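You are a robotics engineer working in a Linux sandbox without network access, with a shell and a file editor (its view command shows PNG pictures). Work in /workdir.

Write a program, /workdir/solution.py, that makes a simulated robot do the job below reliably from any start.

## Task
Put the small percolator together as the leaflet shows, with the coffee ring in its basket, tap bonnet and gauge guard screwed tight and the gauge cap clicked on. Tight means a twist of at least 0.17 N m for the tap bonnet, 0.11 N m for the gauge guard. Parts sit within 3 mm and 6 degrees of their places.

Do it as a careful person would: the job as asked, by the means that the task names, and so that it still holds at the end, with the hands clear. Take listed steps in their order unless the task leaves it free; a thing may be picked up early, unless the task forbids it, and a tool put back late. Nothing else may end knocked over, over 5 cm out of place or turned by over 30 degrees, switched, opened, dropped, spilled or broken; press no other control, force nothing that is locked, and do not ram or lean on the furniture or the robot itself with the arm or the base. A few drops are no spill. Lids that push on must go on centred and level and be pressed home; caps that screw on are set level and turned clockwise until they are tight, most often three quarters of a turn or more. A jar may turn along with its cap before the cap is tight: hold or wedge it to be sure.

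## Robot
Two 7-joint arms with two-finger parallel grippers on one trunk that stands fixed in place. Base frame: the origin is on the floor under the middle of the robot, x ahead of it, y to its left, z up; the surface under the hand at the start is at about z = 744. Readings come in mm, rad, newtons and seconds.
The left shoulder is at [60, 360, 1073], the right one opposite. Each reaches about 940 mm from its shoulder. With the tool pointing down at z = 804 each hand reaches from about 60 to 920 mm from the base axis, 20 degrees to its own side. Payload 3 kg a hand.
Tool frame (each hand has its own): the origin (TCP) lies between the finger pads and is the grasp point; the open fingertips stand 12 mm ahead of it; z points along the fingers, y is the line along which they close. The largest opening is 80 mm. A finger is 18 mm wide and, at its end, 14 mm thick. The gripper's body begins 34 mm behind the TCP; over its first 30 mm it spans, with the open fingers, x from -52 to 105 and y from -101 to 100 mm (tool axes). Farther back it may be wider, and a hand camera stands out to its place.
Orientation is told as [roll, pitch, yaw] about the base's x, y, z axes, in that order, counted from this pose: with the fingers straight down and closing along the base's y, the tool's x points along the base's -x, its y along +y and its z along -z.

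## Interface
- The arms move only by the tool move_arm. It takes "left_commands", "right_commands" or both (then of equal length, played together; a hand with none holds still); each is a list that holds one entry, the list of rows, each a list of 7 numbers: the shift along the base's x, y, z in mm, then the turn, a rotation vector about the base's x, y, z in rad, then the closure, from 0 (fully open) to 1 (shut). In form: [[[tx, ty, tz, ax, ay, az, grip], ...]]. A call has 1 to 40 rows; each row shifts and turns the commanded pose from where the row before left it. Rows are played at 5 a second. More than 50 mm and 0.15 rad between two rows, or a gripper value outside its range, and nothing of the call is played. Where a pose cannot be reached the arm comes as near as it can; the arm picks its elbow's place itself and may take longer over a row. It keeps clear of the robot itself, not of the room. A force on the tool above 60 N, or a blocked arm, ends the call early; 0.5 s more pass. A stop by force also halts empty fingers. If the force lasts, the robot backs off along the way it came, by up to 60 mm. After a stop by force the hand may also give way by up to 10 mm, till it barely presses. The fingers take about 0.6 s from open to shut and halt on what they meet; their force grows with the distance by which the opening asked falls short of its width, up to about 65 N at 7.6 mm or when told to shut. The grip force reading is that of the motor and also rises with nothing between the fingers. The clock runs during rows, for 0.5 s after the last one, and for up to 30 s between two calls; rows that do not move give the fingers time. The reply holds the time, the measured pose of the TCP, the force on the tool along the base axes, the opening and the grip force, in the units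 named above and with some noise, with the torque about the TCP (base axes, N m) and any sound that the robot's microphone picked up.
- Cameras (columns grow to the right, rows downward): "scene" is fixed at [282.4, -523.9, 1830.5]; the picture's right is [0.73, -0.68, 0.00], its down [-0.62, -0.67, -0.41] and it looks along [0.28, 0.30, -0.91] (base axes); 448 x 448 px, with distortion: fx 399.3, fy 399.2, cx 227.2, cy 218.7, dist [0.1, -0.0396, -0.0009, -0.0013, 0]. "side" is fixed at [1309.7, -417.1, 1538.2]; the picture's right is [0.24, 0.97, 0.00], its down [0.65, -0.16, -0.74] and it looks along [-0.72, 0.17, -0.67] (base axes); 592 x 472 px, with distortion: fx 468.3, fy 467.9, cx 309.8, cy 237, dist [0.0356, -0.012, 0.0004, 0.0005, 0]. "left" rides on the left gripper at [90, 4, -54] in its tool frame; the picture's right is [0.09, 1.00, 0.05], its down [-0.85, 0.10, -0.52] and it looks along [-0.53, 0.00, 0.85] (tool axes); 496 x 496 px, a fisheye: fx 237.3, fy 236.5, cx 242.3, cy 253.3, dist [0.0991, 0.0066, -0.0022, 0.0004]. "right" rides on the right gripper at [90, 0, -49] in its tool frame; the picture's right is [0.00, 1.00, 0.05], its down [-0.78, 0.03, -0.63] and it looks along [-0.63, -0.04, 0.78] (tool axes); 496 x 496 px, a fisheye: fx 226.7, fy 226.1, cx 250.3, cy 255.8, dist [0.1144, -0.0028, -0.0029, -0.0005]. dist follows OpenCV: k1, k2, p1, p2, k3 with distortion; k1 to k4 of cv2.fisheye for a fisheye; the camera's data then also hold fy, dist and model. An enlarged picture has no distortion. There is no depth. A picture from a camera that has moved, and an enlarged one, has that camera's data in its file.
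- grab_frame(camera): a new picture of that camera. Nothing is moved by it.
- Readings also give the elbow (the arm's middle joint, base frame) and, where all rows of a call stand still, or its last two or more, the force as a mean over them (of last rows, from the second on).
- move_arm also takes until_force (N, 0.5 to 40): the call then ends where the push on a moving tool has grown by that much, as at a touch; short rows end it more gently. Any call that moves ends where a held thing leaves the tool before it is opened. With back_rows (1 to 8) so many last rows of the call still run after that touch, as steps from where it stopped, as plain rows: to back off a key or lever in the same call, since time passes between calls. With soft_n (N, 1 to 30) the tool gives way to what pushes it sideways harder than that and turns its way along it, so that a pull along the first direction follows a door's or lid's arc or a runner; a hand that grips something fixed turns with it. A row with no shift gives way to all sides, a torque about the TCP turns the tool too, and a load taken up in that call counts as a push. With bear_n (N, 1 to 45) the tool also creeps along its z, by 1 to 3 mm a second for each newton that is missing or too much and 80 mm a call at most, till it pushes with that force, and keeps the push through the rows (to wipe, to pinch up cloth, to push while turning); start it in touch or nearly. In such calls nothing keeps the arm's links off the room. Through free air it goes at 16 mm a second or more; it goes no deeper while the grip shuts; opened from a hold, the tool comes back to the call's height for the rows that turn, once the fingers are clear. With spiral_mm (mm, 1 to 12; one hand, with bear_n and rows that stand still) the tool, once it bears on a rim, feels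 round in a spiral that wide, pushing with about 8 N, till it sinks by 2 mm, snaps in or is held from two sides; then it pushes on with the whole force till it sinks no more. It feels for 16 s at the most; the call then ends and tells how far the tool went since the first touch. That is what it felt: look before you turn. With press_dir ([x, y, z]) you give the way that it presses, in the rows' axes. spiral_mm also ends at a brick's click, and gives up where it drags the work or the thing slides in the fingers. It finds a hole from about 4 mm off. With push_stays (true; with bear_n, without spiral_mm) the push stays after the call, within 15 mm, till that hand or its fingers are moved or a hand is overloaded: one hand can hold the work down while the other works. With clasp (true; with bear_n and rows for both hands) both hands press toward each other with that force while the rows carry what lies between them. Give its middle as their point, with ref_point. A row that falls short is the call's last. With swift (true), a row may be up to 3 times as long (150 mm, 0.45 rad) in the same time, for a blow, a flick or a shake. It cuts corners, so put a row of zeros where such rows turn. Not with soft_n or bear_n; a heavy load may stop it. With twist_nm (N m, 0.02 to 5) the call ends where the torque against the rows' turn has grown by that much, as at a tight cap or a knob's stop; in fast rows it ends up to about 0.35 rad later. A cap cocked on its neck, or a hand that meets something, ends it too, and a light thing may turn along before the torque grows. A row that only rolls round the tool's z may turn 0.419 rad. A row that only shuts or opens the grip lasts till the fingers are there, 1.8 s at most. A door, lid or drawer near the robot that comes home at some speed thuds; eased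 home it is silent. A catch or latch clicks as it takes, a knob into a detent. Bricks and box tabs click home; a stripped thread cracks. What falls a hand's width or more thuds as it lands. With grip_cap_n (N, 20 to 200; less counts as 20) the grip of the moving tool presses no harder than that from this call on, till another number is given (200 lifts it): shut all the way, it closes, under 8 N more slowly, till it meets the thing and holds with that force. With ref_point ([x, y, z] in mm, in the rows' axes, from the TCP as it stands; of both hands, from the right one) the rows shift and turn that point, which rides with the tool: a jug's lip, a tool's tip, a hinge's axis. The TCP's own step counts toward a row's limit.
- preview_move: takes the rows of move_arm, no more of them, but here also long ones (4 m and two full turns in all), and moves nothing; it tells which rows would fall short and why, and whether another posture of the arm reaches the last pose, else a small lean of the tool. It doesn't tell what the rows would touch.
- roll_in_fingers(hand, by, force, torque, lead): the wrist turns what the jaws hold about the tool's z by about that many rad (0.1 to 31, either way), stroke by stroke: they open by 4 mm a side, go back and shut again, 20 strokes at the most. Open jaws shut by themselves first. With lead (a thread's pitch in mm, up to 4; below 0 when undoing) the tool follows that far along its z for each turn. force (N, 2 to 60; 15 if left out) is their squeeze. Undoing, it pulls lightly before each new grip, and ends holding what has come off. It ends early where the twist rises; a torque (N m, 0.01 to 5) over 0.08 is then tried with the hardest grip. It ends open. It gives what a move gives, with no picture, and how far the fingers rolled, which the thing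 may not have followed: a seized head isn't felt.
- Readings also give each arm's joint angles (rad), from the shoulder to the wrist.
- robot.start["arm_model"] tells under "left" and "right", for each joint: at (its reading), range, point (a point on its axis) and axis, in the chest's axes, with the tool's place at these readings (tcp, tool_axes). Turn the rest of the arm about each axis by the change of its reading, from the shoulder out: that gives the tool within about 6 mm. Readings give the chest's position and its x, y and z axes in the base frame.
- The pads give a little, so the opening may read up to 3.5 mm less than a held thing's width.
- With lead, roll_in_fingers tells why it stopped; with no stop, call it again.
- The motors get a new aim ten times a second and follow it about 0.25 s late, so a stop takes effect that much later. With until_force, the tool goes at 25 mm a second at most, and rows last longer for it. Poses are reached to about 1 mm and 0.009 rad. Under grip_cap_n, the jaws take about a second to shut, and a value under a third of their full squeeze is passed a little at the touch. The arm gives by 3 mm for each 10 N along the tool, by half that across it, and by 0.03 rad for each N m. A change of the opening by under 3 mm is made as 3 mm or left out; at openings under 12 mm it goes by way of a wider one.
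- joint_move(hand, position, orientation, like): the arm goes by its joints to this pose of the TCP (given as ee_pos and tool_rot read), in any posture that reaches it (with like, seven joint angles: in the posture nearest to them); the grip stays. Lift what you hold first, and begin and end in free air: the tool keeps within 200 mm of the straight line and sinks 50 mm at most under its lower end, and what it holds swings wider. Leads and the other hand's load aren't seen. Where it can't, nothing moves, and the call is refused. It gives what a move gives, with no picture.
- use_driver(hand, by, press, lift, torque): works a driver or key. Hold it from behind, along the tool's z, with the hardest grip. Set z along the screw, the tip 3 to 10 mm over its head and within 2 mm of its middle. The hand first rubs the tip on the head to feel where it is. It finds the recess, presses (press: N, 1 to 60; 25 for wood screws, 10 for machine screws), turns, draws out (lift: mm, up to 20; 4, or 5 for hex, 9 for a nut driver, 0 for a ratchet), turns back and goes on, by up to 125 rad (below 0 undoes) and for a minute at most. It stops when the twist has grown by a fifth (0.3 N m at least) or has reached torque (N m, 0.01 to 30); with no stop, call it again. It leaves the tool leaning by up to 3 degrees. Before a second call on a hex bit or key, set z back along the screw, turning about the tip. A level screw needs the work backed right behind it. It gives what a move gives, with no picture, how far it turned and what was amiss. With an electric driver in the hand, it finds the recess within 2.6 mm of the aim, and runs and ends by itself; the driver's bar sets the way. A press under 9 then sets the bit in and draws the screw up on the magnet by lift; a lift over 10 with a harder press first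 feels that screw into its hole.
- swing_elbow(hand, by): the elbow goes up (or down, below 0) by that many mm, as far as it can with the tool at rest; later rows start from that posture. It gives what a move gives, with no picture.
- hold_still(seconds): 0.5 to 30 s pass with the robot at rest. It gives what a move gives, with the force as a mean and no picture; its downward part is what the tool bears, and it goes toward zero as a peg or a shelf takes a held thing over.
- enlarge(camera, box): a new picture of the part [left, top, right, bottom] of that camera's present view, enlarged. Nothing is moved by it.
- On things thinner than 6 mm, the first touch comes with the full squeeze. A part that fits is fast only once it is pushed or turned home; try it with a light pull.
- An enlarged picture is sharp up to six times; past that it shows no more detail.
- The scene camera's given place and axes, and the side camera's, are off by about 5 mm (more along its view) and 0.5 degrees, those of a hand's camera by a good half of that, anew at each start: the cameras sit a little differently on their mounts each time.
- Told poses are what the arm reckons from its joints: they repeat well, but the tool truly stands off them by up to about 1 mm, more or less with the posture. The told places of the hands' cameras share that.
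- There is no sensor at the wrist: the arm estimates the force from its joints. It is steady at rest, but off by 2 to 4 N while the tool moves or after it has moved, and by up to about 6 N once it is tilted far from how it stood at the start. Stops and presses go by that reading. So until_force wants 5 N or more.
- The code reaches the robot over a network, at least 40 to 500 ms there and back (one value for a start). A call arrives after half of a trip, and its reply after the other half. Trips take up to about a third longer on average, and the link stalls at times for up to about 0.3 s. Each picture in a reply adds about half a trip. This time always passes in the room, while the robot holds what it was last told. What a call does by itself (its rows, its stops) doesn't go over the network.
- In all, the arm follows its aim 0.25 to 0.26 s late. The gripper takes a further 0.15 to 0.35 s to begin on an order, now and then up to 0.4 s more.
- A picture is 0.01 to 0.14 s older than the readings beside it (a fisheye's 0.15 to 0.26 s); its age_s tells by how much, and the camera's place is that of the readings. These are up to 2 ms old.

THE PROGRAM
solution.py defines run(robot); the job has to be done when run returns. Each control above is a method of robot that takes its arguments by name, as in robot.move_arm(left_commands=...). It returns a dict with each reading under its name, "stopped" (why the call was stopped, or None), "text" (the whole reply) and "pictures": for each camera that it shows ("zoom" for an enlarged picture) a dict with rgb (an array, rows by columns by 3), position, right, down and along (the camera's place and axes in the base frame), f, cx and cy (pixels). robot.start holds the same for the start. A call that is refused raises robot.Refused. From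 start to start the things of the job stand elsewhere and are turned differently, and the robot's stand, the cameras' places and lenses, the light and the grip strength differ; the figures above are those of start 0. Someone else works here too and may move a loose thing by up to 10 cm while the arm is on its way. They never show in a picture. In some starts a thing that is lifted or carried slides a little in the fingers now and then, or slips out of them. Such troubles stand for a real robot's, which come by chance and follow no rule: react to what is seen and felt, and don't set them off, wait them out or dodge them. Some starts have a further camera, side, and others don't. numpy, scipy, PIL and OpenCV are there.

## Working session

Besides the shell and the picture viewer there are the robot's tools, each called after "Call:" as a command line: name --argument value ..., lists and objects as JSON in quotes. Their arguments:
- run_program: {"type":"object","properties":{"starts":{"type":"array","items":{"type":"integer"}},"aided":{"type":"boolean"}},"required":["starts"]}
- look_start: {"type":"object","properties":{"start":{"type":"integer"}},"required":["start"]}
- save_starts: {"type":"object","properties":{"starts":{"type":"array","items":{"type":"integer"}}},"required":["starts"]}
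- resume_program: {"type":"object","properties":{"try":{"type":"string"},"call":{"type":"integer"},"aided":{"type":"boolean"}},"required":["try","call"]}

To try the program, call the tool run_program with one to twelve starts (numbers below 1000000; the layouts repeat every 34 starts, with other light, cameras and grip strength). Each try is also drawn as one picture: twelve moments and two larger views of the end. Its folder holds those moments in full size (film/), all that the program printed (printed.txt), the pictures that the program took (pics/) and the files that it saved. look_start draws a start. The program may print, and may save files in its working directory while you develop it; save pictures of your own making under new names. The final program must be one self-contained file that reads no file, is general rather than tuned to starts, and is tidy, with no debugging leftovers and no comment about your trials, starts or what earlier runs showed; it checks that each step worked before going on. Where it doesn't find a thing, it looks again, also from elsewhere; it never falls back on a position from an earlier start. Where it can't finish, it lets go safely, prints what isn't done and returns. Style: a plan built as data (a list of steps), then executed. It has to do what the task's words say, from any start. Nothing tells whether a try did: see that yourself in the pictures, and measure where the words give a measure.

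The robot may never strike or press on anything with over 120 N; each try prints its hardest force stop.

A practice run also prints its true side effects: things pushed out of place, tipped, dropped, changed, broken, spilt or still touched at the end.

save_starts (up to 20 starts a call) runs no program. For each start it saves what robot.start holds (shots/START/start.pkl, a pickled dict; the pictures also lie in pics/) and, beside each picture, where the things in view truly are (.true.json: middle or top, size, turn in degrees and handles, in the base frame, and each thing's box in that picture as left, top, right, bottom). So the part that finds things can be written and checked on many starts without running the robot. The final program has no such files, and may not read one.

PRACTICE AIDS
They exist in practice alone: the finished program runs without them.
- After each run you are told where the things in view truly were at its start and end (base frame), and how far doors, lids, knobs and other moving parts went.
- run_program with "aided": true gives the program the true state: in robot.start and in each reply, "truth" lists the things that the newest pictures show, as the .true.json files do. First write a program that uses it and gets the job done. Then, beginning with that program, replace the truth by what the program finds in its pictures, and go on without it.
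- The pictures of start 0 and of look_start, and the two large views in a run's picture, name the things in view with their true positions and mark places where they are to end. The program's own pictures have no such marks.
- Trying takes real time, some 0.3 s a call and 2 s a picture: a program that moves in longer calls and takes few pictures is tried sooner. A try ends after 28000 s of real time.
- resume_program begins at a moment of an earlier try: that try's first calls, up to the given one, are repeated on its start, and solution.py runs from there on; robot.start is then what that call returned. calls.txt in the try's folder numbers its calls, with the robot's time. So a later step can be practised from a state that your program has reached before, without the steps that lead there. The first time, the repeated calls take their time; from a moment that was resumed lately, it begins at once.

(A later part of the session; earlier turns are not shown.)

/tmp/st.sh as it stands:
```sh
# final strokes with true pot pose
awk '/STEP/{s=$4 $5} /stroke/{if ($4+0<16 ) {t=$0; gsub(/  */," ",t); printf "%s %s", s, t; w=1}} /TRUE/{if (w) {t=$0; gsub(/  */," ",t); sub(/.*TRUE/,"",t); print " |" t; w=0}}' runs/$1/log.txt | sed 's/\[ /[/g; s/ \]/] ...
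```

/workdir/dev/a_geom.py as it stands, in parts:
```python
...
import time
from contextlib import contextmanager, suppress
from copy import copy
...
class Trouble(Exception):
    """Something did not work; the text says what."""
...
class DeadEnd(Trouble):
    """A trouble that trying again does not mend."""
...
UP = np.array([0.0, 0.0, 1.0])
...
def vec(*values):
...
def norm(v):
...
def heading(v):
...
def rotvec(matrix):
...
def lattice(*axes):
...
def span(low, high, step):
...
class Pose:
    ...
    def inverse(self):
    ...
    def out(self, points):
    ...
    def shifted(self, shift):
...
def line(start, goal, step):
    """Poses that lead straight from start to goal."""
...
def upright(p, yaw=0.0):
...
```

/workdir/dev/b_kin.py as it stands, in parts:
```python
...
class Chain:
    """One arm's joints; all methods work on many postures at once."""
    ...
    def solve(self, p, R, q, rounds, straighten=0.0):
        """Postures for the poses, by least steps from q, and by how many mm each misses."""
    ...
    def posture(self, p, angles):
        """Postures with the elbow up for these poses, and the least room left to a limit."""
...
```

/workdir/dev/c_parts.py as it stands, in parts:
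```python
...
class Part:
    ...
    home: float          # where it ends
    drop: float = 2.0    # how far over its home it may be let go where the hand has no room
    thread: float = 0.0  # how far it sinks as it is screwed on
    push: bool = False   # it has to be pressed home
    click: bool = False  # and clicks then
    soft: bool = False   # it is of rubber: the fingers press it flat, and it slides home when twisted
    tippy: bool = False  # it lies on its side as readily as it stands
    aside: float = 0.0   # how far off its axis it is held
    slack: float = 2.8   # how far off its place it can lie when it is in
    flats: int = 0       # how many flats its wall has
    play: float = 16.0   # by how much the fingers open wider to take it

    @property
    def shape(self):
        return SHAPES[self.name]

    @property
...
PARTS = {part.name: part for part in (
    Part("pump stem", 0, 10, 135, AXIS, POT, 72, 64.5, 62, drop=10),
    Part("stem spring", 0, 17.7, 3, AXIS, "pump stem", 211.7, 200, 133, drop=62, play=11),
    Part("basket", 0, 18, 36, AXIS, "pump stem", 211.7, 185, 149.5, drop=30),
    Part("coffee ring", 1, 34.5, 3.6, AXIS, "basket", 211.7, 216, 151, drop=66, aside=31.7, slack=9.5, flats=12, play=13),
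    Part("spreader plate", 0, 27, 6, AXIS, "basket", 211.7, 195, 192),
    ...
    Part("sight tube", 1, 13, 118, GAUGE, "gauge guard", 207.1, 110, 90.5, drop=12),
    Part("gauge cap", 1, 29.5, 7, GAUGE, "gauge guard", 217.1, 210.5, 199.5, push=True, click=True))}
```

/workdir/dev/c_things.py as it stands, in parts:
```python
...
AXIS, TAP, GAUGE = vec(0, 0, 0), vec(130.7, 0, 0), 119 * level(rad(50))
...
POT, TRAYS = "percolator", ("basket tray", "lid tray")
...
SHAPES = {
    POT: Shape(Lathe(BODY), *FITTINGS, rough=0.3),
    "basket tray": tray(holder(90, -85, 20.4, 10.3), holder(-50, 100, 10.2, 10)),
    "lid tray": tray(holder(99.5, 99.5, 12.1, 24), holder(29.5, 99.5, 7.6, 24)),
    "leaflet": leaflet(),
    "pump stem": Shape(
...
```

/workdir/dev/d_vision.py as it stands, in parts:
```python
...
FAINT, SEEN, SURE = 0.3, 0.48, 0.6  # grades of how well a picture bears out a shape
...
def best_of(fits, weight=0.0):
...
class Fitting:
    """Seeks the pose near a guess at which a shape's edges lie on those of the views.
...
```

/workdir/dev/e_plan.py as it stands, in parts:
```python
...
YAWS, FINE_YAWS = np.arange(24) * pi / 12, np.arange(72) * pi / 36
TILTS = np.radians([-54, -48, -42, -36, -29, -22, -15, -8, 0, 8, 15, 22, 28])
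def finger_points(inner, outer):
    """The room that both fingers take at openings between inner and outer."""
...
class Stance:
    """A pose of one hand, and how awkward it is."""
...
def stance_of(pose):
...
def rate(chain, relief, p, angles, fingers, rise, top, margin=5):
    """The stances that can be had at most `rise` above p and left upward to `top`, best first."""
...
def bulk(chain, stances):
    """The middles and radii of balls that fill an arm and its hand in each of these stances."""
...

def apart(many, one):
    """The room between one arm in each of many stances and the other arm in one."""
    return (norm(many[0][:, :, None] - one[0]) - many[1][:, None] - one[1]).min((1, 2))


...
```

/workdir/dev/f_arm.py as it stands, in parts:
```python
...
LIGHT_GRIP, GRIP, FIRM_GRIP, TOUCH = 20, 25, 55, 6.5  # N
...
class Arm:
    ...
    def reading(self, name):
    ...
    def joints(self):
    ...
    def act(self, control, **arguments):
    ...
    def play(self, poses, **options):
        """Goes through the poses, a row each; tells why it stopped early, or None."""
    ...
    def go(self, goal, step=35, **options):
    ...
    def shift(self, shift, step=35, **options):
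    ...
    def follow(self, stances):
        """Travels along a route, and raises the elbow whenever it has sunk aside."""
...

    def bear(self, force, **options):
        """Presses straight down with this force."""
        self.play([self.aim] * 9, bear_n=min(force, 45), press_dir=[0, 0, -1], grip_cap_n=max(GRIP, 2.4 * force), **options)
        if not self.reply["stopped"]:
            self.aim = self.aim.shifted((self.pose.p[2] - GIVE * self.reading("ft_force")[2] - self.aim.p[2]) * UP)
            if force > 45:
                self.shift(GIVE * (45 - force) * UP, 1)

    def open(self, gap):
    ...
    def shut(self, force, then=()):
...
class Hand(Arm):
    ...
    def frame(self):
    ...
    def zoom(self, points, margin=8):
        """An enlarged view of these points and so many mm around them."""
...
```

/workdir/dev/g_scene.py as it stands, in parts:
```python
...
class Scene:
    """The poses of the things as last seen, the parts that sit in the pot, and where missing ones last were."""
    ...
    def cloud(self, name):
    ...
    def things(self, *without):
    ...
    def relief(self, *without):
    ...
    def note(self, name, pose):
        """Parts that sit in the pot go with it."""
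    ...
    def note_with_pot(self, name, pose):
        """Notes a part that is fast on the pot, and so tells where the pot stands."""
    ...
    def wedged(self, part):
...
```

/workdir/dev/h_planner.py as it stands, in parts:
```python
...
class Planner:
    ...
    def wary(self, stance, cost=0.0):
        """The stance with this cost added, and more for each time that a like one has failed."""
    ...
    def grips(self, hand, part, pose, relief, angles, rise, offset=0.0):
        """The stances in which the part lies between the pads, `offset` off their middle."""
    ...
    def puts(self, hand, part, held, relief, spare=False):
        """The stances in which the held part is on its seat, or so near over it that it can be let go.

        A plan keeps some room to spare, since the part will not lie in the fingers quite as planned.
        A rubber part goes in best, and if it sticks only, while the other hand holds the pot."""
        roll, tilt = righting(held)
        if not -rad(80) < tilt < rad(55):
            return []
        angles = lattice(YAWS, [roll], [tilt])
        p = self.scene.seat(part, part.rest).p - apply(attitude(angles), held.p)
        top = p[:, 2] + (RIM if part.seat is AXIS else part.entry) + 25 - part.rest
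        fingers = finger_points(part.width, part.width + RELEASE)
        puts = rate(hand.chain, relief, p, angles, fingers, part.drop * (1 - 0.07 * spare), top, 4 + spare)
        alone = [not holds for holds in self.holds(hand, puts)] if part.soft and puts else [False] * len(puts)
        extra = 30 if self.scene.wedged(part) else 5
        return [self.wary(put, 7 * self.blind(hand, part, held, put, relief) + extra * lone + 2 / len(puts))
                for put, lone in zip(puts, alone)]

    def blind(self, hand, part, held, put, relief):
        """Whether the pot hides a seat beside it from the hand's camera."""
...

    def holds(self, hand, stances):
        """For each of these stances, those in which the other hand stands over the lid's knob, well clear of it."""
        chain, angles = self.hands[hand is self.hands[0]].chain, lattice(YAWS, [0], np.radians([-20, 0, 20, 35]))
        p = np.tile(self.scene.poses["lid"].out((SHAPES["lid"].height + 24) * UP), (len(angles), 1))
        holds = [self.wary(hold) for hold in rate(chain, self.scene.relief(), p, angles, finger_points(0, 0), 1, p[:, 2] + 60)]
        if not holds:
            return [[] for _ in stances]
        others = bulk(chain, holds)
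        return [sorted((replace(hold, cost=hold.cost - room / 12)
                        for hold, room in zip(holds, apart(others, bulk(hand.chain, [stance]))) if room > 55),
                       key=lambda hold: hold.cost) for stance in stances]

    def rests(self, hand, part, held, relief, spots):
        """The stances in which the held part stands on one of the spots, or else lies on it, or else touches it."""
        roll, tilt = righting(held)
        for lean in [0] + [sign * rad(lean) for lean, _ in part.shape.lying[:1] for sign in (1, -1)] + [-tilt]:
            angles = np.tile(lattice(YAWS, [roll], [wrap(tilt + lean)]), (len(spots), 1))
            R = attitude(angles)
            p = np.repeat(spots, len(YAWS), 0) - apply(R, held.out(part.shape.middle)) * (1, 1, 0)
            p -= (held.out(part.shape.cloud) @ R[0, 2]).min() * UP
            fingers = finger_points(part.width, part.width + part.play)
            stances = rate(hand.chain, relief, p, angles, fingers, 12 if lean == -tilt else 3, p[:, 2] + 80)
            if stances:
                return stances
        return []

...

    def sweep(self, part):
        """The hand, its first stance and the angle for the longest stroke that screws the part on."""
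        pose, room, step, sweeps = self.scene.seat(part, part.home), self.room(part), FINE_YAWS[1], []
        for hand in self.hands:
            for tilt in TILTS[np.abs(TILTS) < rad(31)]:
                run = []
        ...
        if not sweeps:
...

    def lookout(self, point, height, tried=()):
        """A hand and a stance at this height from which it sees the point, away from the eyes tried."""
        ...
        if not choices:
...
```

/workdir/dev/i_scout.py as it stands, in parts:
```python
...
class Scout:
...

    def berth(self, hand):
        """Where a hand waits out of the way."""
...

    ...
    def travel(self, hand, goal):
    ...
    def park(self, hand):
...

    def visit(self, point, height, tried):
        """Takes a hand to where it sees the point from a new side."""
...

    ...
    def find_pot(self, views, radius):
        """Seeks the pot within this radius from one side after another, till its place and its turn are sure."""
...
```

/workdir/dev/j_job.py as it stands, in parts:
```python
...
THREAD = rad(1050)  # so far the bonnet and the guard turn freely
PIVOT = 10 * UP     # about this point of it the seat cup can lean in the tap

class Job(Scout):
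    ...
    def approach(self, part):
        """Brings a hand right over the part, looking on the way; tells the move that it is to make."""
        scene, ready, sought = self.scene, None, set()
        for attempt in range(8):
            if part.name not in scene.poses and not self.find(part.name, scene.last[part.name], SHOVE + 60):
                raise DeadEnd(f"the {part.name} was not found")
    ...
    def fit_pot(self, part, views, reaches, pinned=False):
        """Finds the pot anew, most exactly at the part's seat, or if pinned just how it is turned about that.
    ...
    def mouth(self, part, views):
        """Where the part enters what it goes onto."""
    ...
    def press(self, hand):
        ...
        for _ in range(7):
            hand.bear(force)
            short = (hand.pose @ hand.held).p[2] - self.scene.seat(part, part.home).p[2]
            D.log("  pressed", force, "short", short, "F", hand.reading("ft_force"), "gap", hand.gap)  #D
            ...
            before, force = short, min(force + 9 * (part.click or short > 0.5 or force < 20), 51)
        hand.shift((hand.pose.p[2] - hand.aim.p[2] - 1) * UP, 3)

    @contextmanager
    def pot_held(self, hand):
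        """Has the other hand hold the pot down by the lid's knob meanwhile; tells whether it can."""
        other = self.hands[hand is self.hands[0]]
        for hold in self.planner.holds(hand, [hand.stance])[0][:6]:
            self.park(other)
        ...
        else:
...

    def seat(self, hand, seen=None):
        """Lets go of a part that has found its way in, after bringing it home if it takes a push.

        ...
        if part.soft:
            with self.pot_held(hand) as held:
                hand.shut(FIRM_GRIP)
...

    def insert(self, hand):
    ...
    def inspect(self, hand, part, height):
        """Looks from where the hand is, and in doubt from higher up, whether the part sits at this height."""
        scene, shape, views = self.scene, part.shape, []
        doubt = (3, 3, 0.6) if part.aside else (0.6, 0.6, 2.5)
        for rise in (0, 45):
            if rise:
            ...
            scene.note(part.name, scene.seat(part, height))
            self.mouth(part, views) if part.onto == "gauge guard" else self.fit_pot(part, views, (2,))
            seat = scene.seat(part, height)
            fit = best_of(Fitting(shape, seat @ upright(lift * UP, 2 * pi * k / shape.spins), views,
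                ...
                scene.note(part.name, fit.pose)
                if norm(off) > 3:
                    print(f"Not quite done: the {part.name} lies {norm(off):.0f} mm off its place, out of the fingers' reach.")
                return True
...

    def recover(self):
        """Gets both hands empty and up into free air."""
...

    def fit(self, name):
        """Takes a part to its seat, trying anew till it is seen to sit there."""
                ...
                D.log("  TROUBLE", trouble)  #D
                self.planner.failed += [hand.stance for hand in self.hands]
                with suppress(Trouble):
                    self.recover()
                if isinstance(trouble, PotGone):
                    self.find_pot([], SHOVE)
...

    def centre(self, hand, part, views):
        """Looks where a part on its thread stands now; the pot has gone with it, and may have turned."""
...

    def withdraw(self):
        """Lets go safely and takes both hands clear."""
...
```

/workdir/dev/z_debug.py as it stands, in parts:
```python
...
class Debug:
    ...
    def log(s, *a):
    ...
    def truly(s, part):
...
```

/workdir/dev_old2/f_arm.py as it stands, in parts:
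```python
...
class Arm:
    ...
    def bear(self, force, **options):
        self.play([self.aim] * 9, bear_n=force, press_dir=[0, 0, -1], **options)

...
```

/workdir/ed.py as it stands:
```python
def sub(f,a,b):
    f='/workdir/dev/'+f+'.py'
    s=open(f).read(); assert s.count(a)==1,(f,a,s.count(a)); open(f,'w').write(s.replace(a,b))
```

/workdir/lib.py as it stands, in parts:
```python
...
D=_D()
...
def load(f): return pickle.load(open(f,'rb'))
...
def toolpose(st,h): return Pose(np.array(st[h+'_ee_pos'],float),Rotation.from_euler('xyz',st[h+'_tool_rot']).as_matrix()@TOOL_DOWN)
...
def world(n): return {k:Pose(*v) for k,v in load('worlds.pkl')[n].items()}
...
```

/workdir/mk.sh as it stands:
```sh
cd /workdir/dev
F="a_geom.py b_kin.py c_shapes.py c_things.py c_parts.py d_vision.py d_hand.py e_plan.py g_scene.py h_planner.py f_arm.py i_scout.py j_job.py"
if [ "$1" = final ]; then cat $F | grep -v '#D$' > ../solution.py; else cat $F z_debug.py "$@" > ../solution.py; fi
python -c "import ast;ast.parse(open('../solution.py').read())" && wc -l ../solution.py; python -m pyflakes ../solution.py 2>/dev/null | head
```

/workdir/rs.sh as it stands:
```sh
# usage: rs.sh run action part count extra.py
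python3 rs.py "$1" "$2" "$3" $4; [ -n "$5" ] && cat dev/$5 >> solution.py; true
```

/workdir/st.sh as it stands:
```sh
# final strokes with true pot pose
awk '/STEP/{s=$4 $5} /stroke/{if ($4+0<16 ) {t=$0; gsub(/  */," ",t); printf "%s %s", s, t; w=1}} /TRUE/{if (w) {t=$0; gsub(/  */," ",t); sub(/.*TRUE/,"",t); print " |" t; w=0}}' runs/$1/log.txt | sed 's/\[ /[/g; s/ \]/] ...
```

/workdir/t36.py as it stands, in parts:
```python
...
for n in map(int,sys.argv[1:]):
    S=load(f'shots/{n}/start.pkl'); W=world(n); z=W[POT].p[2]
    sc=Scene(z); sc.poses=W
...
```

```bash
cd /workdir && python3 - <<'EOF'
import re,glob,numpy as np
free=[];tot=[]
for f in sorted(glob.glob('runs/04[0-8]*/log.txt')):
    L=open(f).read().split('STEP')
    for s in L:
        if s.startswith(' screw'):
            st=[(int(a),int(g),float(t)) for a,g,t in re.findall(r'stroke (\d+) grip (\d+).* twist (\S+)',s)]
            if not st: continue
            c=np.cumsum([a for a,_,_ in st]); free+=[t for (a,g,t),k in zip(st,c) if k<1000]
            i=[j for j,k in enumerate(c) if k>=1030]
            if i: tot.append((s[7:10],f[5:-8],c[-1],' '.join(f'{a}:{t:.2f}' for a,g,t in st[i[0]:])))
free=np.array(free); print(len(free),np.percentile(free,[0,1,50,90,99,99.8,100]))
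for t in sorted(tot): print(*t)
EOF
```

```text
799 [-0.26   -0.1802 -0.01    0.06    0.1704  0.22    0.24  ]
bon 040_start18 1112 80:-0.01 15:0.05 15:0.12 7:0.24 7:0.35 7:0.26 7:0.22 7:0.49
bon 040_start19 1076 80:0.14 7:0.09 15:1.49 7:1.05
bon 040_start22 1087 30:-0.03 15:0.11 15:0.40 7:0.35
bon 040_start23 1087 75:0.10 15:0.08 15:0.63 7:0.32
bon 040_start24 1079 23:0.00 15:0.12 7:0.55 7:0.53
bon 040_start26 1126 80:0.18 7:-0.06 15:0.05 15:0.18 7:0.19 7:0.21 7:0.22 7:0.24 7:0.30 7:0.32
bon 040_start30 1129 76:-0.02 15:0.23 7:0.23 7:0.25 7:0.17 7:0.27 7:0.36 7:0.15 7:0.11 15:0.79
bon 040_start32 1087 61:0.03 15:0.06 15:0.62 7:0.68
bon 040_start33 1079 23:0.02 15:0.29 7:0.25 7:0.52
bon 040_start61 1088 55:-0.04 15:0.21 7:0.17 7:0.26 7:0.68 7:0.56
bon 040_start62 1087 23:0.01 15:0.09 15:0.32 7:0.66
bon 042_start35 1087 69:-0.04 15:-0.02 15:0.46 7:0.88
bon 042_start40 1091 80:-0.07 15:0.09 15:0.24 7:0.36 7:0.29
bon 042_start48 1072 54:0.06 15:0.34 7:0.51
bon 042_start50 1092 65:-0.03 15:0.10 15:0.11 15:0.93 7:1.11
bon 042_start52 1094 23:-0.01 15:0.07 15:0.16 7:0.57 7:0.48
bon 042_start53 1091 80:-0.09 15:0.09 15:0.28 7:0.16 7:0.26 7:0.29
bon 042_start55 1077 80:0.02 15:0.11 15:0.66
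bon 042_start65 1087 75:0.09 15:0.07 15:0.86 7:0.53
bon 042_start66 1099 65:0.15 7:-0.04 15:0.11 15:0.51 7:0.00 15:0.29
bon 047_start102 1094 23:0.01 15:0.07 15:0.26 7:0.51 7:0.51
bon 047_start103 1092 80:-0.05 15:0.03 15:0.07 15:0.42 7:0.53
bon 048_start105 1083 80:0.05 15:0.17 7:0.21 7:0.44 7:0.24
bon 048_start106 1079 30:0.05 15:0.14 7:0.44 7:0.50
bon 048_start107 1106 80:0.02 15:0.08 15:0.04 15:0.27 7:0.55 7:0.55
bon 048_start108 1091 80:0.04 15:-0.01 15:0.16 7:0.13 7:0.28 7:0.63
bon 048_start109 1076 80:0.07 15:0.17 7:0.12 7:0.65 7:0.55
bon 048_start112 1086 30:-0.02 15:0.12 7:0.13 7:0.43 7:0.52
bon 048_start113 1087 76:0.01 15:0.09 15:0.21 7:0.64
bon 048_start114 1091 80:-0.04 15:0.05 15:0.15 7:0.17 7:0.24 7:0.23
bon 048_start127 1084 65:-0.06 15:0.04 15:0.47 7:0.98
gau 040_start18 1092 80:-0.01 15:-0.02 15:0.03 15:0.31 7:0.40
gau 040_start19 1114 80:-0.07 15:0.01 15:0.00 15:0.08 15:0.34 7:0.44
gau 040_start22 1211 80:-0.07 15:0.00 15:0.06 15:0.25 7:0.10 15:0.21 7:0.05 15:0.06 15:-0.03 15:0.04 15:0.05 15:-0.04 15:0.23
gau 040_start23 1117 30:-0.01 15:0.09 15:0.09 15:0.11 15:0.32 7:0.55
gau 040_start24 1107 80:-0.01 15:0.00 15:0.07 15:0.70 7:0.09 15:0.44
gau 040_start26 1102 30:0.05 15:0.04 15:-0.11 15:0.24 7:0.51
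gau 040_start30 1101 30:0.14 7:-0.05 15:0.09 15:0.13 7:0.45 7:0.81
gau 040_start32 1115 75:0.03 15:0.06 15:0.41 7:0.20 7:0.13 7:0.16 7:0.15 7:0.26
gau 040_start33 1094 30:-0.04 15:0.05 15:0.13 7:0.37 7:0.30
gau 040_start61 1144 80:-0.04 15:0.04 15:0.08 15:0.04 15:0.07 15:0.05 15:0.15 7:0.32 7:0.30
gau 040_start62 1259 75:-0.02 15:0.06 15:0.07 15:0.10 15:0.08 15:0.09 15:0.05 15:0.08 15:0.06 15:0.00 15:0.06 15:0.09 15:0.10 15:0.15 7:0.25 7:0.29
gau 042_start35 1087 75:-0.01 15:-0.03 15:0.35 7:0.44
gau 042_start40 1087 75:-0.04 15:0.09 15:0.19 7:0.23
gau 042_start48 1107 80:-0.03 15:0.01 15:0.06 15:0.46 7:-0.02 15:0.36
gau 042_start50 1087 75:-0.02 15:0.06 15:0.24 7:0.55
gau 042_start52 1114 80:0.01 15:0.02 15:0.04 15:0.11 15:0.14 7:0.24 7:0.40
gau 042_start53 1109 75:-0.12 15:0.00 15:0.08 15:0.14 7:0.34 7:0.52
gau 042_start55 1107 80:-0.02 15:0.00 15:-0.02 15:0.04 15:0.58 7:0.55
gau 042_start65 1080 23:-0.05 15:0.09 15:0.27
gau 042_start66 1146 60:0.03 15:0.02 15:0.11 15:0.21 7:0.13 7:-0.07 15:0.23 7:0.04 15:0.36
gau 047_start102 1102 30:-0.02 15:0.04 15:0.08 15:0.29 7:0.35
gau 047_start103 1109 75:-0.02 15:0.04 15:0.04 15:0.17 7:0.24 7:0.32
gau 048_start105 1092 80:-0.01 15:-0.01 15:0.00 15:0.48 7:0.43
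gau 048_start106 1092 80:0.06 15:0.08 15:0.11 15:0.55
gau 048_start107 1122 80:0.00 15:0.00 15:0.02 15:0.10 15:0.32 7:0.05 15:0.25
gau 048_start108 1106 80:-0.02 15:0.05 15:0.06 15:0.20 7:0.34 7:0.14 7:0.33
gau 048_start109 1087 76:-0.15 15:0.06 15:0.31 7:0.44
gau 048_start112 1102 30:-0.01 15:0.03 15:0.08 15:0.57 7:0.35
gau 048_start113 1092 80:-0.01 15:-0.02 15:0.02 15:0.22 7:0.42
gau 048_start114 1094 75:-0.02 15:0.03 15:0.20 7:0.12 7:0.23
gau 048_start127 1121 80:-0.02 15:-0.04 15:-0.01 15:0.74 7:0.21 7:-0.16 15:0.70
```

```bash
cd /workdir && for r in 048_start127 048_start107 042_start48 042_start66 040_start22 040_start24; do sh st.sh $r | grep gauge | tail -n 9 | cut -c17- | sed 's/| \[[^]]*\]//' | awk '{ if ($0 !~ /twist -?0\.0/ || on) {print; on=1} }'; echo; done
```

```text
 15 grip 34 F [-1.1 -0.7 0.8] T 0.59 twist 0.74   yaw -119.0 pot [768.32 -270.17 734.] -40.0
 7 grip 34 F [1.5 -2.6 -0.9] T 0.2 twist 0.21   yaw -118.0 pot [769.32 -270.17 734.] -40.0
 7 grip 40 F [0.8 -3.9 0.4] T -0.07 twist -0.16   yaw -118.0 pot [769.32 -270.17 734.] -40.0
 15 grip 40 F [-4.7 -4.7 1.5] T 0.8 twist 0.7   yaw -119.0 pot [769.32 -269.17 734.] -40.0

15 grip 28 F [0. 2.9 0.] T 0.13 twist 0.1   yaw 144.0 pot [614.15 -120.15 730.] -135.0
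15 grip 28 F [-5.5 -0.1 1.5] T 0.46 twist 0.32   yaw 143.0 pot [614.15 -120.15 730.] -135.0
 7 grip 28 F [-4.4 -0.6 2.6] T 0.04 twist 0.05   yaw 143.0 pot [614.15 -121.15 730.] -135.0
 15 grip 28 F [-5.4 -0.6 1.2] T 0.13 twist 0.25   yaw 144.0 pot [614.15 -121.15 730.] -135.0

15 grip 28 F [-2.3 -0.1 0.4] T 0.33 twist 0.46   yaw 65.0 pot [631.35 19.35 742.] -35.0
7 grip 28 F [2.2 -2.5 1.] T -0.11 twist -0.02   yaw 64.0 pot [631.75 18.06 742.] -36.0
15 grip 28 F [-1.7 -2.9 1.] T 0.25 twist 0.36   yaw 64.0 pot [630.75 19.06 742.] -36.0

15 grip 28 F [-0.2 0.4 0.4] T 0.16 twist 0.11   yaw -117.0 pot [559.5 -71. 749.] -90.0
15 grip 34 F [-3. -0.8 0.3] T 0.05 twist 0.21   yaw -123.0 pot [560.5 -70. 749.] -90.0
7 grip 40 F [-1.3 -2.7 0.4] T 0.0 twist 0.13   yaw -123.0 pot [561.5 -70. 749.] -90.0
7 grip 46 F [-1.5 -3. 0.2] T -0.19 twist -0.07   yaw -123.0 pot [561.5 -69. 749.] -90.0
15 grip 46 F [-1.6 -0.6 3.] T 0.29 twist 0.23   yaw -123.0 pot [563.5 -68.5 749.] -91.0
 7 grip 50 F [-0.2 -1.1 0.] T -0.02 twist 0.04   yaw -123.0 pot [564.5 -68. 749.] -90.0
 15 grip 50 F [-3.4 -0.2 0.4] T 0.29 twist 0.36   yaw -123.0 pot [566.5 -65.5 749.] -91.0

7 grip 34 F [-3.8 -0.9 -0.2] T 0.1 twist 0.1   yaw -60.0 pot [805.78 -136.75 742.] -110.0
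 15 grip 34 F [-2.4 -0.4 0.7] T -0.02 twist 0.21   yaw -60.0 pot [806.78 -135.75 742.] -110.0
 7 grip 40 F [-3.5 -1.6 0.] T -0.09 twist 0.05   yaw -60.0 pot [807.78 -135.75 742.] -110.0
 15 grip 40 F [-3.7 -1. 0.] T 0.15 twist 0.06   yaw -60.0 pot [809.78 -135.75 742.] -110.0
 15 grip 40 F [-2.7 -1.3 -0.2] T -0.01 twist -0.03   yaw -60.0 pot [811.78 -134.75 742.] -110.0
 15 grip 40 F [-4. -1.6 0.5] T 0.15 twist 0.04   yaw -60.0 pot [813.61 -135.21 742.] -111.0
 15 grip 40 F [-1. -1.8 -0.3] T 0.02 twist 0.05   yaw -60.0 pot [816.61 -135.21 742.] -111.0
 15 grip 40 F [-2.8 -1.2 -0.2] T 0.0 twist -0.04   yaw -61.0 pot [819.61 -134.21 742.] -111.0
 15 grip 40 F [-3. -1.2 2.6] T 0.39 twist 0.23   yaw -60.0 pot [821.78 -133.75 742.] -110.0

15 grip 28 F [-0.5 2.4 -0.1] T 0.66 twist 0.7   yaw 169.0 pot [734.04 46.41 749.] -114.0
7 grip 28 F [0.2 0.7 0.3] T -0.02 twist 0.09   yaw 169.0 pot [734.04 46.41 749.] -114.0
15 grip 28 F [-1.3 2.5 -0.6] T 0.39 twist 0.44   yaw 168.0 pot [733.83 45.96 749.] -115.0
```

```bash
cd /workdir && cat > /tmp/e1.py <<'EOF'
import sys; sys.path.insert(0,'/workdir')
from ed import sub
s=open('/workdir/dev/j_job.py').read()
a=s.index('    def centre(self, hand, part, views):'); b=s.index('    def withdraw(self):')
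new='''    def centre(self, hand, part, views, swung=False):
        """Looks where a part on its thread stands now; the pot has gone with it, and may have swung round it."""
        scene, pose, spins = self.scene, self.scene.poses[part.name], part.shape.spins
        views.append(hand.zoom(scene.cloud(part.name)))
        fit = best_of(Fitting(part.shape, upright(pose.p, 2 * pi * k / spins), views[-2:], (2, 2, 1, 0, 0, 0.3 * (spins > 1)),
                              scene.things(part.name)).solve(4) for k in range(spins))
        D.fit("centre", part.name, fit, pose, hand.pose, part.bite * UP); D.truly(part)  #D
        if fit.match < FAINT:
            raise Trouble(f"the {part.name} is not seen on its thread")
        scene.note_with_pot(part.name, fit.pose)
        if swung or norm((fit.pose.p - pose.p)[:2]) > 1.2:
            self.fit_pot(part, [hand.frame()], (12,), pinned=True)
            scene.note(part.name, fit.pose)

    @contextmanager
    def engaged(self, part, firm):
        """Has an open hand round a part on its thread; tells the hand, its pose by the angle turned, and the greatest angle."""
        scene, views, clear = self.scene, [], (part.shape.height - part.bite + 25) * UP
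        self.unwind()
        hand, stance, sweep = self.planner.sweep(part, firm)
        within = scene.seat(part, part.home).inverse() @ stance.pose

        def arc(angle):
            return Pose(scene.poses[part.name].p, scene.poses[POT].R) @ upright(AXIS, -angle) @ within

        hand.open(part.width + part.play - 2)
        self.travel(hand, arc_stance := stance_of(arc(0).shifted(clear)))
        self.centre(hand, part, views, firm)
        hand.go(arc(0), 5, until_force=TOUCH)
        if hand.pose.p[2] > arc(0).p[2] + 5:
            raise Trouble(f"the hand did not get down round the {part.name}")
        self.centre(hand, part, views, firm)
        yield hand, arc, sweep
        hand.shift(clear, 12)
        self.centre(hand, part, [], True)

    def stroke(self, hand, part, poses, grip):
        """Grips a part, turns it through the poses and lets go; tells the twist that it bore, and the push aside."""
        hand.shut(grip, poses[1:] + poses[-1:] * 2)
        twist, push, gripped = hand.reading("ft_torque"), hand.reading("ft_force"), hand.gap > part.width - 5
        hand.open(part.width + part.play - 2)
        self.turned[part.name] += gripped * norm(rotvec(poses[-1].R @ poses[0].R.T))
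        D.log("  stroke", round(np.degrees(norm(rotvec(poses[-1].R @ poses[0].R.T)))), "grip", grip, "F", push - hand.reading("ft_force"), "T", twist[2], "twist", gripped * (twist - hand.reading("ft_torque"))[2])  #D
        return gripped * (twist - hand.reading("ft_torque"))[2], norm((push - hand.reading("ft_force"))[:2])

    def run_down(self, part):
        """Turns a part by long and light strokes till its thread is nearly used up, or till it goes stiffly."""
        with self.engaged(part, False) as (hand, arc, sweep):
            stiff = 0
            for count in range(ceil(THREAD / sweep) + 12):
                angle = NUDGE if stiff else min(sweep, THREAD - self.turned[part.name])
                twist, push = self.stroke(hand, part, [*map(arc, span(0, angle, 0.14))], LIGHT_GRIP)
                stiff, look, views = (stiff + 1) * (twist > STIFF), count % 3 == 0 or push > 3, []
                if stiff > 2 or self.turned[part.name] > THREAD - NUDGE:
                    break
                if look:
                    self.centre(hand, part, views)
                hand.play(line(hand.aim, arc(angle), 5) + [*map(arc, span(angle, 0, 0.145)[1:])])
                if look:
                    self.centre(hand, part, views)
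                    hand.go(arc(0))

    def tighten(self, part, twist):
        """Turns a part by short and firm strokes, while the other hand holds the pot if it can; tells the hand.

        It is tight once it has twice borne well over this twist, or has borne that and dragged the pot round."""
        scene, grip, felt = self.scene, 28, [0.0]
        with self.engaged(part, True) as (hand, arc, sweep), self.pot_held(hand, [arc(0), arc(sweep)]) as held:
            pot = scene.poses[POT]
            for _ in range(20 + ceil(max(0, THREAD - self.turned[part.name]) / sweep)):
                angle = NUDGE if felt[-1] > STIFF else sweep
                felt.append(self.stroke(hand, part, [*map(arc, span(0, angle, 0.05))], grip)[0])
                self.centre(hand, part, [], not held)
                swung = heading(pot.R[:, 0] @ scene.poses[POT].R) > rad(4)
                if sorted(felt)[-2] > twist + 0.1 or felt[-1] > twist + 0.35 or swung and max(felt) > twist:
                    return hand
                if norm(scene.poses[POT].p - pot.p) > 22:
                    break
                grip = min(grip + 6 * (0.1 < felt[-1] < twist + 0.13), 50)
                hand.play(line(hand.aim, arc(angle), 5) + [*map(arc, span(angle, 0, 0.145)[1:])])
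            print(f"Not quite done: the {part.name} was not felt to be tight.")
        return hand

    def screw(self, name, twist):
        """Screws a part tight, and makes sure that it sits at its place then."""
        part, reason = PARTS[name], "it did not screw down"
        self.planner.failed.clear()
        for _ in range(4):
            try:
                if self.turned[name] < THREAD - NUDGE:
                    self.run_down(part)
                if self.inspect(self.tighten(part, twist), part, part.home):
                    return
            except Trouble as trouble:
                reason = trouble
                D.log("  TROUBLE", trouble)  #D
                self.back_off()
            self.scene.note(name, self.scene.seat(part, np.interp(self.turned[name], (0, THREAD), (part.rest, part.home))))
            with suppress(Trouble):
                self.find_pot([], 40)
        raise DeadEnd(reason)

'''.replace('arc_stance := ','')
open('/workdir/dev/j_job.py','w').write(s[:a]+new+s[b:])
sub('j_job','''PIVOT = 10 * UP ''','''NUDGE = rad(7)      # by so much they are turned at a time once they go stiffly
STIFF = 0.12        # which they do from this twist on, in N m
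PIVOT = 10 * UP ''')
sub('j_job','''            hand.bear(force)
''','''            hand.bear(force, grip_cap_n=2.4 * force)
''')
sub('j_job','''        hand.shift((hand.pose.p[2] - hand.aim.p[2] - 1) * UP, 3)
''','''        hand.bear(5)
        D.log("  eased short", (hand.pose @ hand.held).p[2] - self.scene.seat(part, part.home).p[2], "F", hand.reading("ft_force"))  #D
''')
sub('f_arm',"press_dir=[0, 0, -1], grip_cap_n=max(GRIP, 2.4 * force), **options)","press_dir=[0, 0, -1], **options)")
sub('j_job','''    def pot_held(self, hand):
        """Has the other hand hold the pot down by the lid's knob meanwhile; tells whether it can."""
        other = self.hands[hand is self.hands[0]]
        for hold in self.planner.holds(hand, [hand.stance])[0][:6]:''','''    def pot_held(self, hand, poses):
        """Has the other hand hold the pot down by the lid's knob while this one takes these poses; tells whether it can."""
        other = self.hands[hand is self.hands[0]]
        for hold in self.planner.holds(hand)([*map(stance_of, poses)])[:6]:''')
sub('j_job',"with self.pot_held(hand) as held:","with self.pot_held(hand, [hand.aim]) as held:")
sub('j_job','''                self.planner.failed += [hand.stance for hand in self.hands]
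                with suppress(Trouble):
                    self.recover()
                if isinstance''','''                self.back_off()
                if isinstance''')
sub('j_job','''    def fit(self, name):''','''    def back_off(self):
        """Leaves the stances in which something went wrong, and shuns them from now on."""
        self.planner.failed += [hand.stance for hand in self.hands]
        with suppress(Trouble):
            self.recover()
            self.unwind()

    def fit(self, name):''')
sub('j_job','''        scene, ready, sought = self.scene, None, set()
''','''        scene, ready, sought = self.scene, None, set()
        self.unwind()
''')
sub('j_job','''        doubt = (3, 3, 0.6) if part.aside else (0.6, 0.6, 2.5)
''','''        doubt = (3 if part.slack > 3 else 0.6,) * 2 + (0.6 if part.flats else 2.5,)
''')
sub('j_job','''            self.mouth(part, views) if part.onto == "gauge guard" else self.fit_pot(part, views, (2,))
''','''            if part.onto != "gauge guard":
                self.fit_pot(part, views, (2,))
''')
sub('j_job','''                if norm(off) > 3:
''','''                if part.flats and norm(off) > 4.5:
''')
sub('c_parts','''199.5, push=True, click=True)''','''199.5, push=True, click=True, slack=8)''')
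sub('c_parts','''# how far off its place it can lie when it is in''','''# how far off its place it can be found when it is in''')
sub('h_planner','''        alone = [not holds for holds in self.holds(hand, puts)] if part.soft and puts else [False] * len(puts)
        extra = 30 if self.scene.wedged(part) else 5
        return [self.wary(put, 7 * self.blind(hand, part, held, put, relief) + extra * lone + 2 / len(puts))
                for put, lone in zip(puts, alone)]
''','''        puts = [self.wary(put, 7 * self.blind(hand, part, held, put, relief) + 2 / len(puts)) for put in puts]
        if part.soft and puts:
            holds, alone = self.holds(hand), 30 if self.scene.wedged(part) else 5
            puts = [put if holds([put]) else replace(put, cost=put.cost + alone) for put in puts]
        return puts
''')
s=open('/workdir/dev/h_planner.py').read()
a=s.index('    def holds(self'); b=s.index('    def rests(')
s=s[:a]+'''    def holds(self, hand):
        """A function that tells the stances in which the other hand is over the lid's knob, well clear of those given."""
        chain, angles = self.hands[hand is self.hands[0]].chain, lattice(YAWS, [0], np.radians([-20, 0, 20, 35]))
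        p = np.tile(self.scene.poses["lid"].out((SHAPES["lid"].height + 24) * UP), (len(angles), 1))
        holds = [self.wary(hold) for hold in rate(chain, self.scene.relief(), p, angles, finger_points(0, 0), 1, p[:, 2] + 60)]
        others = holds and bulk(chain, holds)

        def clear_of(stances):
            rooms = apart(others, bulk(hand.chain, stances)) if holds else []
            return sorted((replace(hold, cost=hold.cost - room / 12) for hold, room in zip(holds, rooms) if room > 50),
                          key=lambda hold: hold.cost)
        return clear_of

'''+s[b:]
a=s.index('    def sweep(self'); b=s.index('    def lookout(')
s=s[:a]+'''    def sweep(self, part, firm):
        """The hand, its first stance and the angle for strokes that screw the part on.

        Light strokes are as long as can be; firm ones are short, and if possible leave room to hold the pot."""
        pose, room, step, runs = self.scene.seat(part, part.home), self.room(part), FINE_YAWS[1], []
        for hand in self.hands:
            for tilt in TILTS[np.abs(TILTS) < rad(31)]:
                run = []
                stances = map(self.wary, self.grips(hand, part, pose, room, lattice(FINE_YAWS, [0], [tilt]), 0.5))
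                for stance in sorted(stances, key=lambda stance: stance.yaw):
                    run = [stance] + (run[:3 if firm else 24] if run and stance.yaw - run[0].yaw < 1.5 * step else [])
                    cost = 1.5 * np.mean([one.cost for one in run]) + hand.offset(stance) / 150 - len(run)
                    runs += [(cost, hand, run)] * (len(run) > 3)
        if not runs:
            raise Trouble(f"no hand has room to turn the {part.name}")
        runs.sort(key=lambda choice: choice[0])
        holds = {hand: self.holds(hand) for hand in self.hands if firm}
        hand, run = next(((hand, run) for cost, hand, run in runs if firm and cost < runs[0][0] + 8 and holds[hand](run[::3])),
                         runs[0][1:])
        return hand, run[0], run[0].yaw - run[-1].yaw

'''+s[b:]
open('/workdir/dev/h_planner.py','w').write(s)
sub('e_plan','''def apart(many, one):
    """The room between one arm in each of many stances and the other arm in one."""
    return (norm(many[0][:, :, None] - one[0]) - many[1][:, None] - one[1]).min((1, 2))
''','''def apart(many, some):
    """The room between one arm in each of many stances and the other arm in all of some."""
    return (norm(many[0][:, :, None, None] - some[0]) - many[1][:, None, None] - some[1]).min((1, 2, 3))
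''')
sub('i_scout','''    def visit(self''','''    def unwind(self):
        """Takes an arm whose shoulder has swung over back to its usual posture, high up and far from the work."""
        for hand in self.hands:
            if abs(hand.joints[0, 2]) > 1.3 and not hand.part:
                berth = self.berth(hand).shifted(80 * UP)
                with suppress(Trouble):
                    self.park(hand)
                with suppress(Trouble):
                    self.park(self.hands[hand is self.hands[0]])
                    hand.follow([hand.stance.shifted((berth.p[2] - hand.aim.p[2]) * UP)])
                    hand.repose(berth)

    def visit(self''')
sub('f_arm','''    def bear(self''','''    def repose(self, stance):
        """Goes by the joints to the usual posture for an upright stance."""
        like = self.chain.posture(stance.p[None], stance.angles[None])[0][0]
        self.act("joint_move", hand=self.side, position=stance.p.tolist(), orientation=[0, 0, float(stance.yaw)], like=like.tolist())
        D.log("  REPOSED", self.side, self.joints, self.pose.p - stance.p)  #D
        self.aim = self.pose

    def bear(self''')
EOF
python3 /tmp/e1.py && sh mk.sh && cat > t38.py <<'EOF'
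from lib import *
class NS:
    def __init__(s,**k): s.__dict__.update(k)
    def offset(s,st): return norm((st.p - s.aim.p)[:2]) + 100 * norm((st.pose.R - s.aim.R).ravel())
for n in map(int,sys.argv[1:]):
    S=load(f'shots/{n}/start.pkl'); W=world(n); z=W[POT].p[2]
    sc=Scene(z); sc.poses=W
    H=[NS(chain=Chain(S,h),aim=toolpose(S,h),side=h,bracket=Pose(vec(90,0,-50)),part=None) for h in('left','right')]
    P=Planner(H,sc); o=[]
    for s in PARTS.values():
        W[s.name]=sc.seat(s,s.home); sc.seated.append(s.name)
        if not s.thread: continue
        for g in H: g.aim=Stance(vec(324,660*np.sign(g.chain.shoulder[1]),z+335),.85*np.sign(g.chain.shoulder[1])).pose
        h,st,sw=P.sweep(s,False); h.aim=replace(st,yaw=st.yaw-sw/2).pose
        o.append(f'| {s.name[:3]} {h.side[0]} y{np.degrees(st.yaw):.0f} t{np.degrees(st.tilt):.0f} sw{np.degrees(sw):.0f}')
        t0=time.time(); h,st,sw=P.sweep(s,True); t0=time.time()-t0
        hs=P.holds(h)([st,replace(st,yaw=st.yaw-sw)])
        o.append(f'-> {h.side[0]} y{np.degrees(st.yaw):.0f} t{np.degrees(st.tilt):.0f} c{st.cost:.1f} holds {len(hs)} {t0:.1f}s')
    print(n,W[POT].p[:2].round(),*o,flush=True)
EOF
export OMP_NUM_THREADS=1 OPENBLAS_NUM_THREADS=1; (python3 t38.py $(seq 0 16) > o1.txt 2>&1 &  python3 t38.py $(seq 17 33) > o2.txt 2>&1; wait); cat o1.txt o2.txt
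```

```text
2284 ../solution.py
0 [ 697. -292.] | bon l y5 t28 sw80 -> l y-35 t28 c3.6 holds 72 0.4s | gau r y55 t15 sw80 -> r y15 t8 c0.2 holds 0 0.7s
1 [ 698. -114.] | bon r y75 t28 sw80 -> r y35 t28 c2.0 holds 22 0.4s | gau r y125 t15 sw80 -> r y90 t8 c0.2 holds 1 0.7s
2 [764. 111.] | bon l y50 t28 sw80 -> l y-5 t28 c2.4 holds 1 0.4s | gau l y-80 t-15 sw80 -> r y60 t8 c0.4 holds 2 1.3s
3 [ 670. -298.] | bon l y-10 t28 sw80 -> l y-50 t28 c3.4 holds 77 0.4s | gau r y40 t15 sw80 -> r y5 t8 c0.2 holds 0 0.6s
4 [ 746. -119.] | bon r y75 t22 sw55 -> r y60 t22 c2.5 holds 1 0.4s | gau r y-30 t-15 sw85 -> r y100 t15 c0.7 holds 1 0.9s
5 [ 617. -121.] | bon l y-5 t28 sw80 -> l y-40 t28 c2.2 holds 78 0.4s | gau r y45 t15 sw80 -> r y25 t8 c1.2 holds 1 0.7s
6 [ 562. -116.] | bon l y15 t28 sw80 -> l y-25 t28 c3.3 holds 33 0.4s | gau r y65 t15 sw75 -> r y30 t8 c0.2 holds 5 0.7s
7 [ 745. -344.] | bon r y70 t28 sw80 -> r y25 t28 c2.8 holds 0 0.3s | gau r y-60 t-15 sw75 -> r y-95 t-15 c0.7 holds 0 0.4s
8 [627. -77.] | bon r y85 t28 sw80 -> r y45 t28 c2.1 holds 61 0.4s | gau r y130 t15 sw75 -> r y100 t8 c0.3 holds 1 0.7s
9 [ 719. -349.] | bon r y60 t28 sw85 -> r y20 t28 c2.0 holds 0 0.4s | gau r y105 t15 sw80 -> r y70 t8 c0.2 holds 0 0.7s
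10 [ 731. -182.] | bon r y30 t28 sw75 -> r y20 t28 c2.0 holds 1 0.4s | gau r y80 t15 sw80 -> r y80 t28 c4.8 holds 1 1.2s
11 [ 671. -267.] | bon l y5 t28 sw80 -> l y-35 t28 c3.4 holds 74 0.4s | gau r y55 t15 sw80 -> r y20 t8 c0.2 holds 0 1.3s
12 [ 724. -105.] | bon r y85 t28 sw80 -> r y45 t28 c2.8 holds 1 0.4s | gau r y135 t15 sw80 -> r y100 t8 c0.3 holds 1 0.7s
13 [ 664. -121.] | bon l y20 t28 sw85 -> l y-30 t28 c2.5 holds 72 0.4s | gau r y70 t15 sw80 -> r y35 t15 c0.6 holds 1 0.7s
14 [633.  26.] | bon r y90 t28 sw75 -> r y45 t28 c2.0 holds 70 0.4s | gau r y145 t15 sw80 -> r y105 t8 c0.3 holds 2 0.7s
15 [788.  29.] | bon l y55 t28 sw80 -> l y10 t28 c2.5 holds 1 0.4s | gau r y105 t15 sw80 -> r y75 t8 c0.2 holds 1 0.7s
16 [609. -84.] | bon l y30 t22 sw75 -> l y-15 t28 c3.2 holds 20 0.4s | gau r y80 t15 sw75 -> r y45 t8 c0.2 holds 5 0.7s
17 [ 741. -181.] | bon r y35 t28 sw80 -> r y15 t28 c2.0 holds 1 0.4s | gau r y85 t15 sw80 -> r y75 t28 c3.8 holds 1 1.2s
18 [ 638. -109.] | bon l y-15 t28 sw80 -> l y-35 t28 c2.2 holds 75 0.4s | gau r y35 t8 sw75 -> r y25 t15 c0.6 holds 1 0.8s
19 [ 705. -192.] | bon l y20 t28 sw80 -> l y-20 t28 c3.2 holds 68 0.4s | gau r y65 t15 sw75 -> r y65 t22 c3.0 holds 1 1.0s
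20 [ 674. -201.] | bon l y-10 t28 sw80 -> l y-40 t28 c2.6 holds 74 0.4s | gau r y40 t15 sw80 -> r y0 t8 c0.2 holds 0 1.4s
21 [ 688. -136.] | bon l y0 t28 sw80 -> l y-40 t28 c2.4 holds 71 0.4s | gau r y50 t15 sw75 -> r y40 t28 c2.4 holds 1 1.1s
22 [ 815. -136.] | bon r y25 t28 sw80 -> l y-0 t28 c2.8 holds 19 0.3s | gau r y75 t15 sw80 -> r y35 t8 c0.2 holds 0 0.6s
23 [ 671. -309.] | bon r y25 t22 sw75 -> r y0 t28 c2.2 holds 0 0.3s | gau r y75 t15 sw80 -> r y40 t8 c0.2 holds 0 0.6s
24 [750.  51.] | bon l y30 t28 sw85 -> l y-15 t28 c2.1 holds 18 0.4s | gau r y80 t15 sw85 -> r y55 t8 c1.3 holds 1 0.7s
25 [ 770. -268.] | bon r y75 t28 sw60 -> r y50 t28 c2.5 holds 0 0.3s | gau r y-35 t-15 sw80 -> r y-75 t-15 c0.6 holds 0 0.5s
26 [ 689. -259.] | bon l y0 t28 sw80 -> l y-40 t28 c3.2 holds 75 0.4s | gau r y45 t15 sw75 -> r y10 t8 c0.2 holds 0 1.3s
27 [ 765. -321.] | bon l y-15 t28 sw80 -> l y-55 t28 c3.5 holds 61 0.4s | gau r y30 t15 sw75 -> r y-5 t8 c0.2 holds 0 0.6s
28 [654. -98.] | bon l y5 t28 sw80 -> l y-35 t28 c2.2 holds 74 0.4s | gau r y55 t15 sw80 -> r y30 t8 c1.2 holds 1 0.7s
29 [ 664. -366.] | bon r y15 t22 sw75 -> r y-5 t28 c2.3 holds 0 0.4s | gau r y70 t15 sw80 -> r y30 t8 c0.2 holds 0 0.7s
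30 [ 738. -284.] | bon r y30 t28 sw80 -> r y5 t28 c2.0 holds 0 0.3s | gau r y80 t15 sw80 -> r y45 t8 c0.2 holds 0 0.6s
31 [ 664. -320.] | bon r y15 t22 sw70 -> r y-0 t28 c2.3 holds 0 0.3s | gau r y70 t15 sw75 -> r y35 t8 c0.2 holds 0 0.6s
32 [563. -69.] | bon r y45 t22 sw75 -> r y25 t28 c2.4 holds 69 0.4s | gau r y95 t15 sw80 -> r y60 t8 c0.2 holds 6 0.7s
33 [ 729. -140.] | bon r y45 t28 sw85 -> r y20 t28 c2.0 holds 9 0.4s | gau r y90 t15 sw80 -> r y65 t15 c0.7 holds 1 0.8s
```

```bash
cd /workdir && cat > /tmp/e2.py <<'EOF'
import sys; sys.path.insert(0,'/workdir')
from ed import sub
s=open('/workdir/dev/j_job.py').read()
a=s.index('    @contextmanager\n    def pot_held'); b=s.index('    def seat(self')
s=s[:a]+'''    @contextmanager
    def pot_held(self, hand, poses):
        """Has the other hand hold the pot down by the lid's knob while this one takes these poses; tells whether it does."""
        other, way, held = self.other(hand), None, False
        try:
            with suppress(Trouble):
                for hold in self.planner.holds(hand)([*map(stance_of, poses)])[:6]:
                    self.park(other)
                    way = self.way(other, other.stance, hold)
                    if way and apart(bulk(other.chain, way), bulk(hand.chain, [hand.stance])).min() > 40:
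                        D.log("  HOLD", other.side, np.degrees(hold.angles), apart(bulk(other.chain, way), bulk(hand.chain, [hand.stance])).min())  #D
                        other.open(0)
                        other.follow(way)
                        other.shift(-18 * UP, 1.3, until_force=TOUCH)
                        other.bear(36, push_stays=True)
                        D.log("  holds", other.pose.p - hold.p, other.reading("ft_force"))  #D
                        held = other.reading("ft_force")[2] > 25
                        break
            yield held
        finally:
            if way:
                D.log("  held", D.last[other.side + "_ft_force"], D.last[other.side + "_ee_pos"] - hold.p)  #D
                other.shift(50 * UP, 5)
                self.park(other)

'''+s[b:]
open('/workdir/dev/j_job.py','w').write(s)
sub('j_job','def engaged(self, part, firm):','def engaged(self, part, firm=False, hold=False):')
sub('j_job','self.planner.sweep(part, firm)','self.planner.sweep(part, firm, hold)')
sub('j_job','self.engaged(part, False)','self.engaged(part)')
sub('j_job','''        """Turns a part by short and firm strokes, while the other hand holds the pot if it can; tells the hand.
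''','''        """Turns a part by short and firm strokes, with the pot held where it might turn along too soon; tells the hand.
''')
sub('j_job','''        scene, grip, felt = self.scene, 28, [0.0]
        with self.engaged(part, True) as (hand, arc, sweep), self.pot_held(hand, [arc(0), arc(sweep)]) as held:
''','''        scene, grip, felt, hold = self.scene, 28, [0.0], twist > DRAG
        with (self.engaged(part, True, hold) as (hand, arc, sweep),
              self.pot_held(hand, [arc(0), arc(sweep)]) if hold else nullcontext() as held):
''')
sub('j_job','''PIVOT = 10 * UP ''','''DRAG = 0.14         # from this twist on the pot may turn along
PIVOT = 10 * UP ''')
sub('a_geom','contextmanager, suppress','contextmanager, nullcontext, suppress')
sub('h_planner','def sweep(self, part, firm):','def sweep(self, part, firm, hold):')
sub('h_planner','firm ones are short, and if possible leave room to hold the pot.','firm ones are short, and may have to leave room to hold the pot.')
sub('h_planner','for hand in self.hands if firm}','for hand in self.hands if hold}')
sub('h_planner','in runs if firm and cost','in runs if hold and cost')
sub('i_scout','''    def berth(self''','''    def other(self, hand):
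        return self.hands[hand is self.hands[0]]

    def berth(self''')
sub('i_scout','''        other = self.hands[hand is self.hands[0]]
        if min((stance.p[1] - other.aim.p[1]) * np.sign(hand.chain.shoulder[1]) for stance in way) < 430:
            self.park(other)
''','''        if min((stance.p[1] - self.other(hand).aim.p[1]) * np.sign(hand.chain.shoulder[1]) for stance in way) < 430:
            self.park(self.other(hand))
''')
sub('i_scout','self.park(self.hands[hand is self.hands[0]])','self.park(self.other(hand))')
EOF
python3 /tmp/e2.py && python3 --version && sh rs.sh 048_start104 screw bonnet 3
```

```text
Python 3.13.15
2300 ../solution.py
call 330
```

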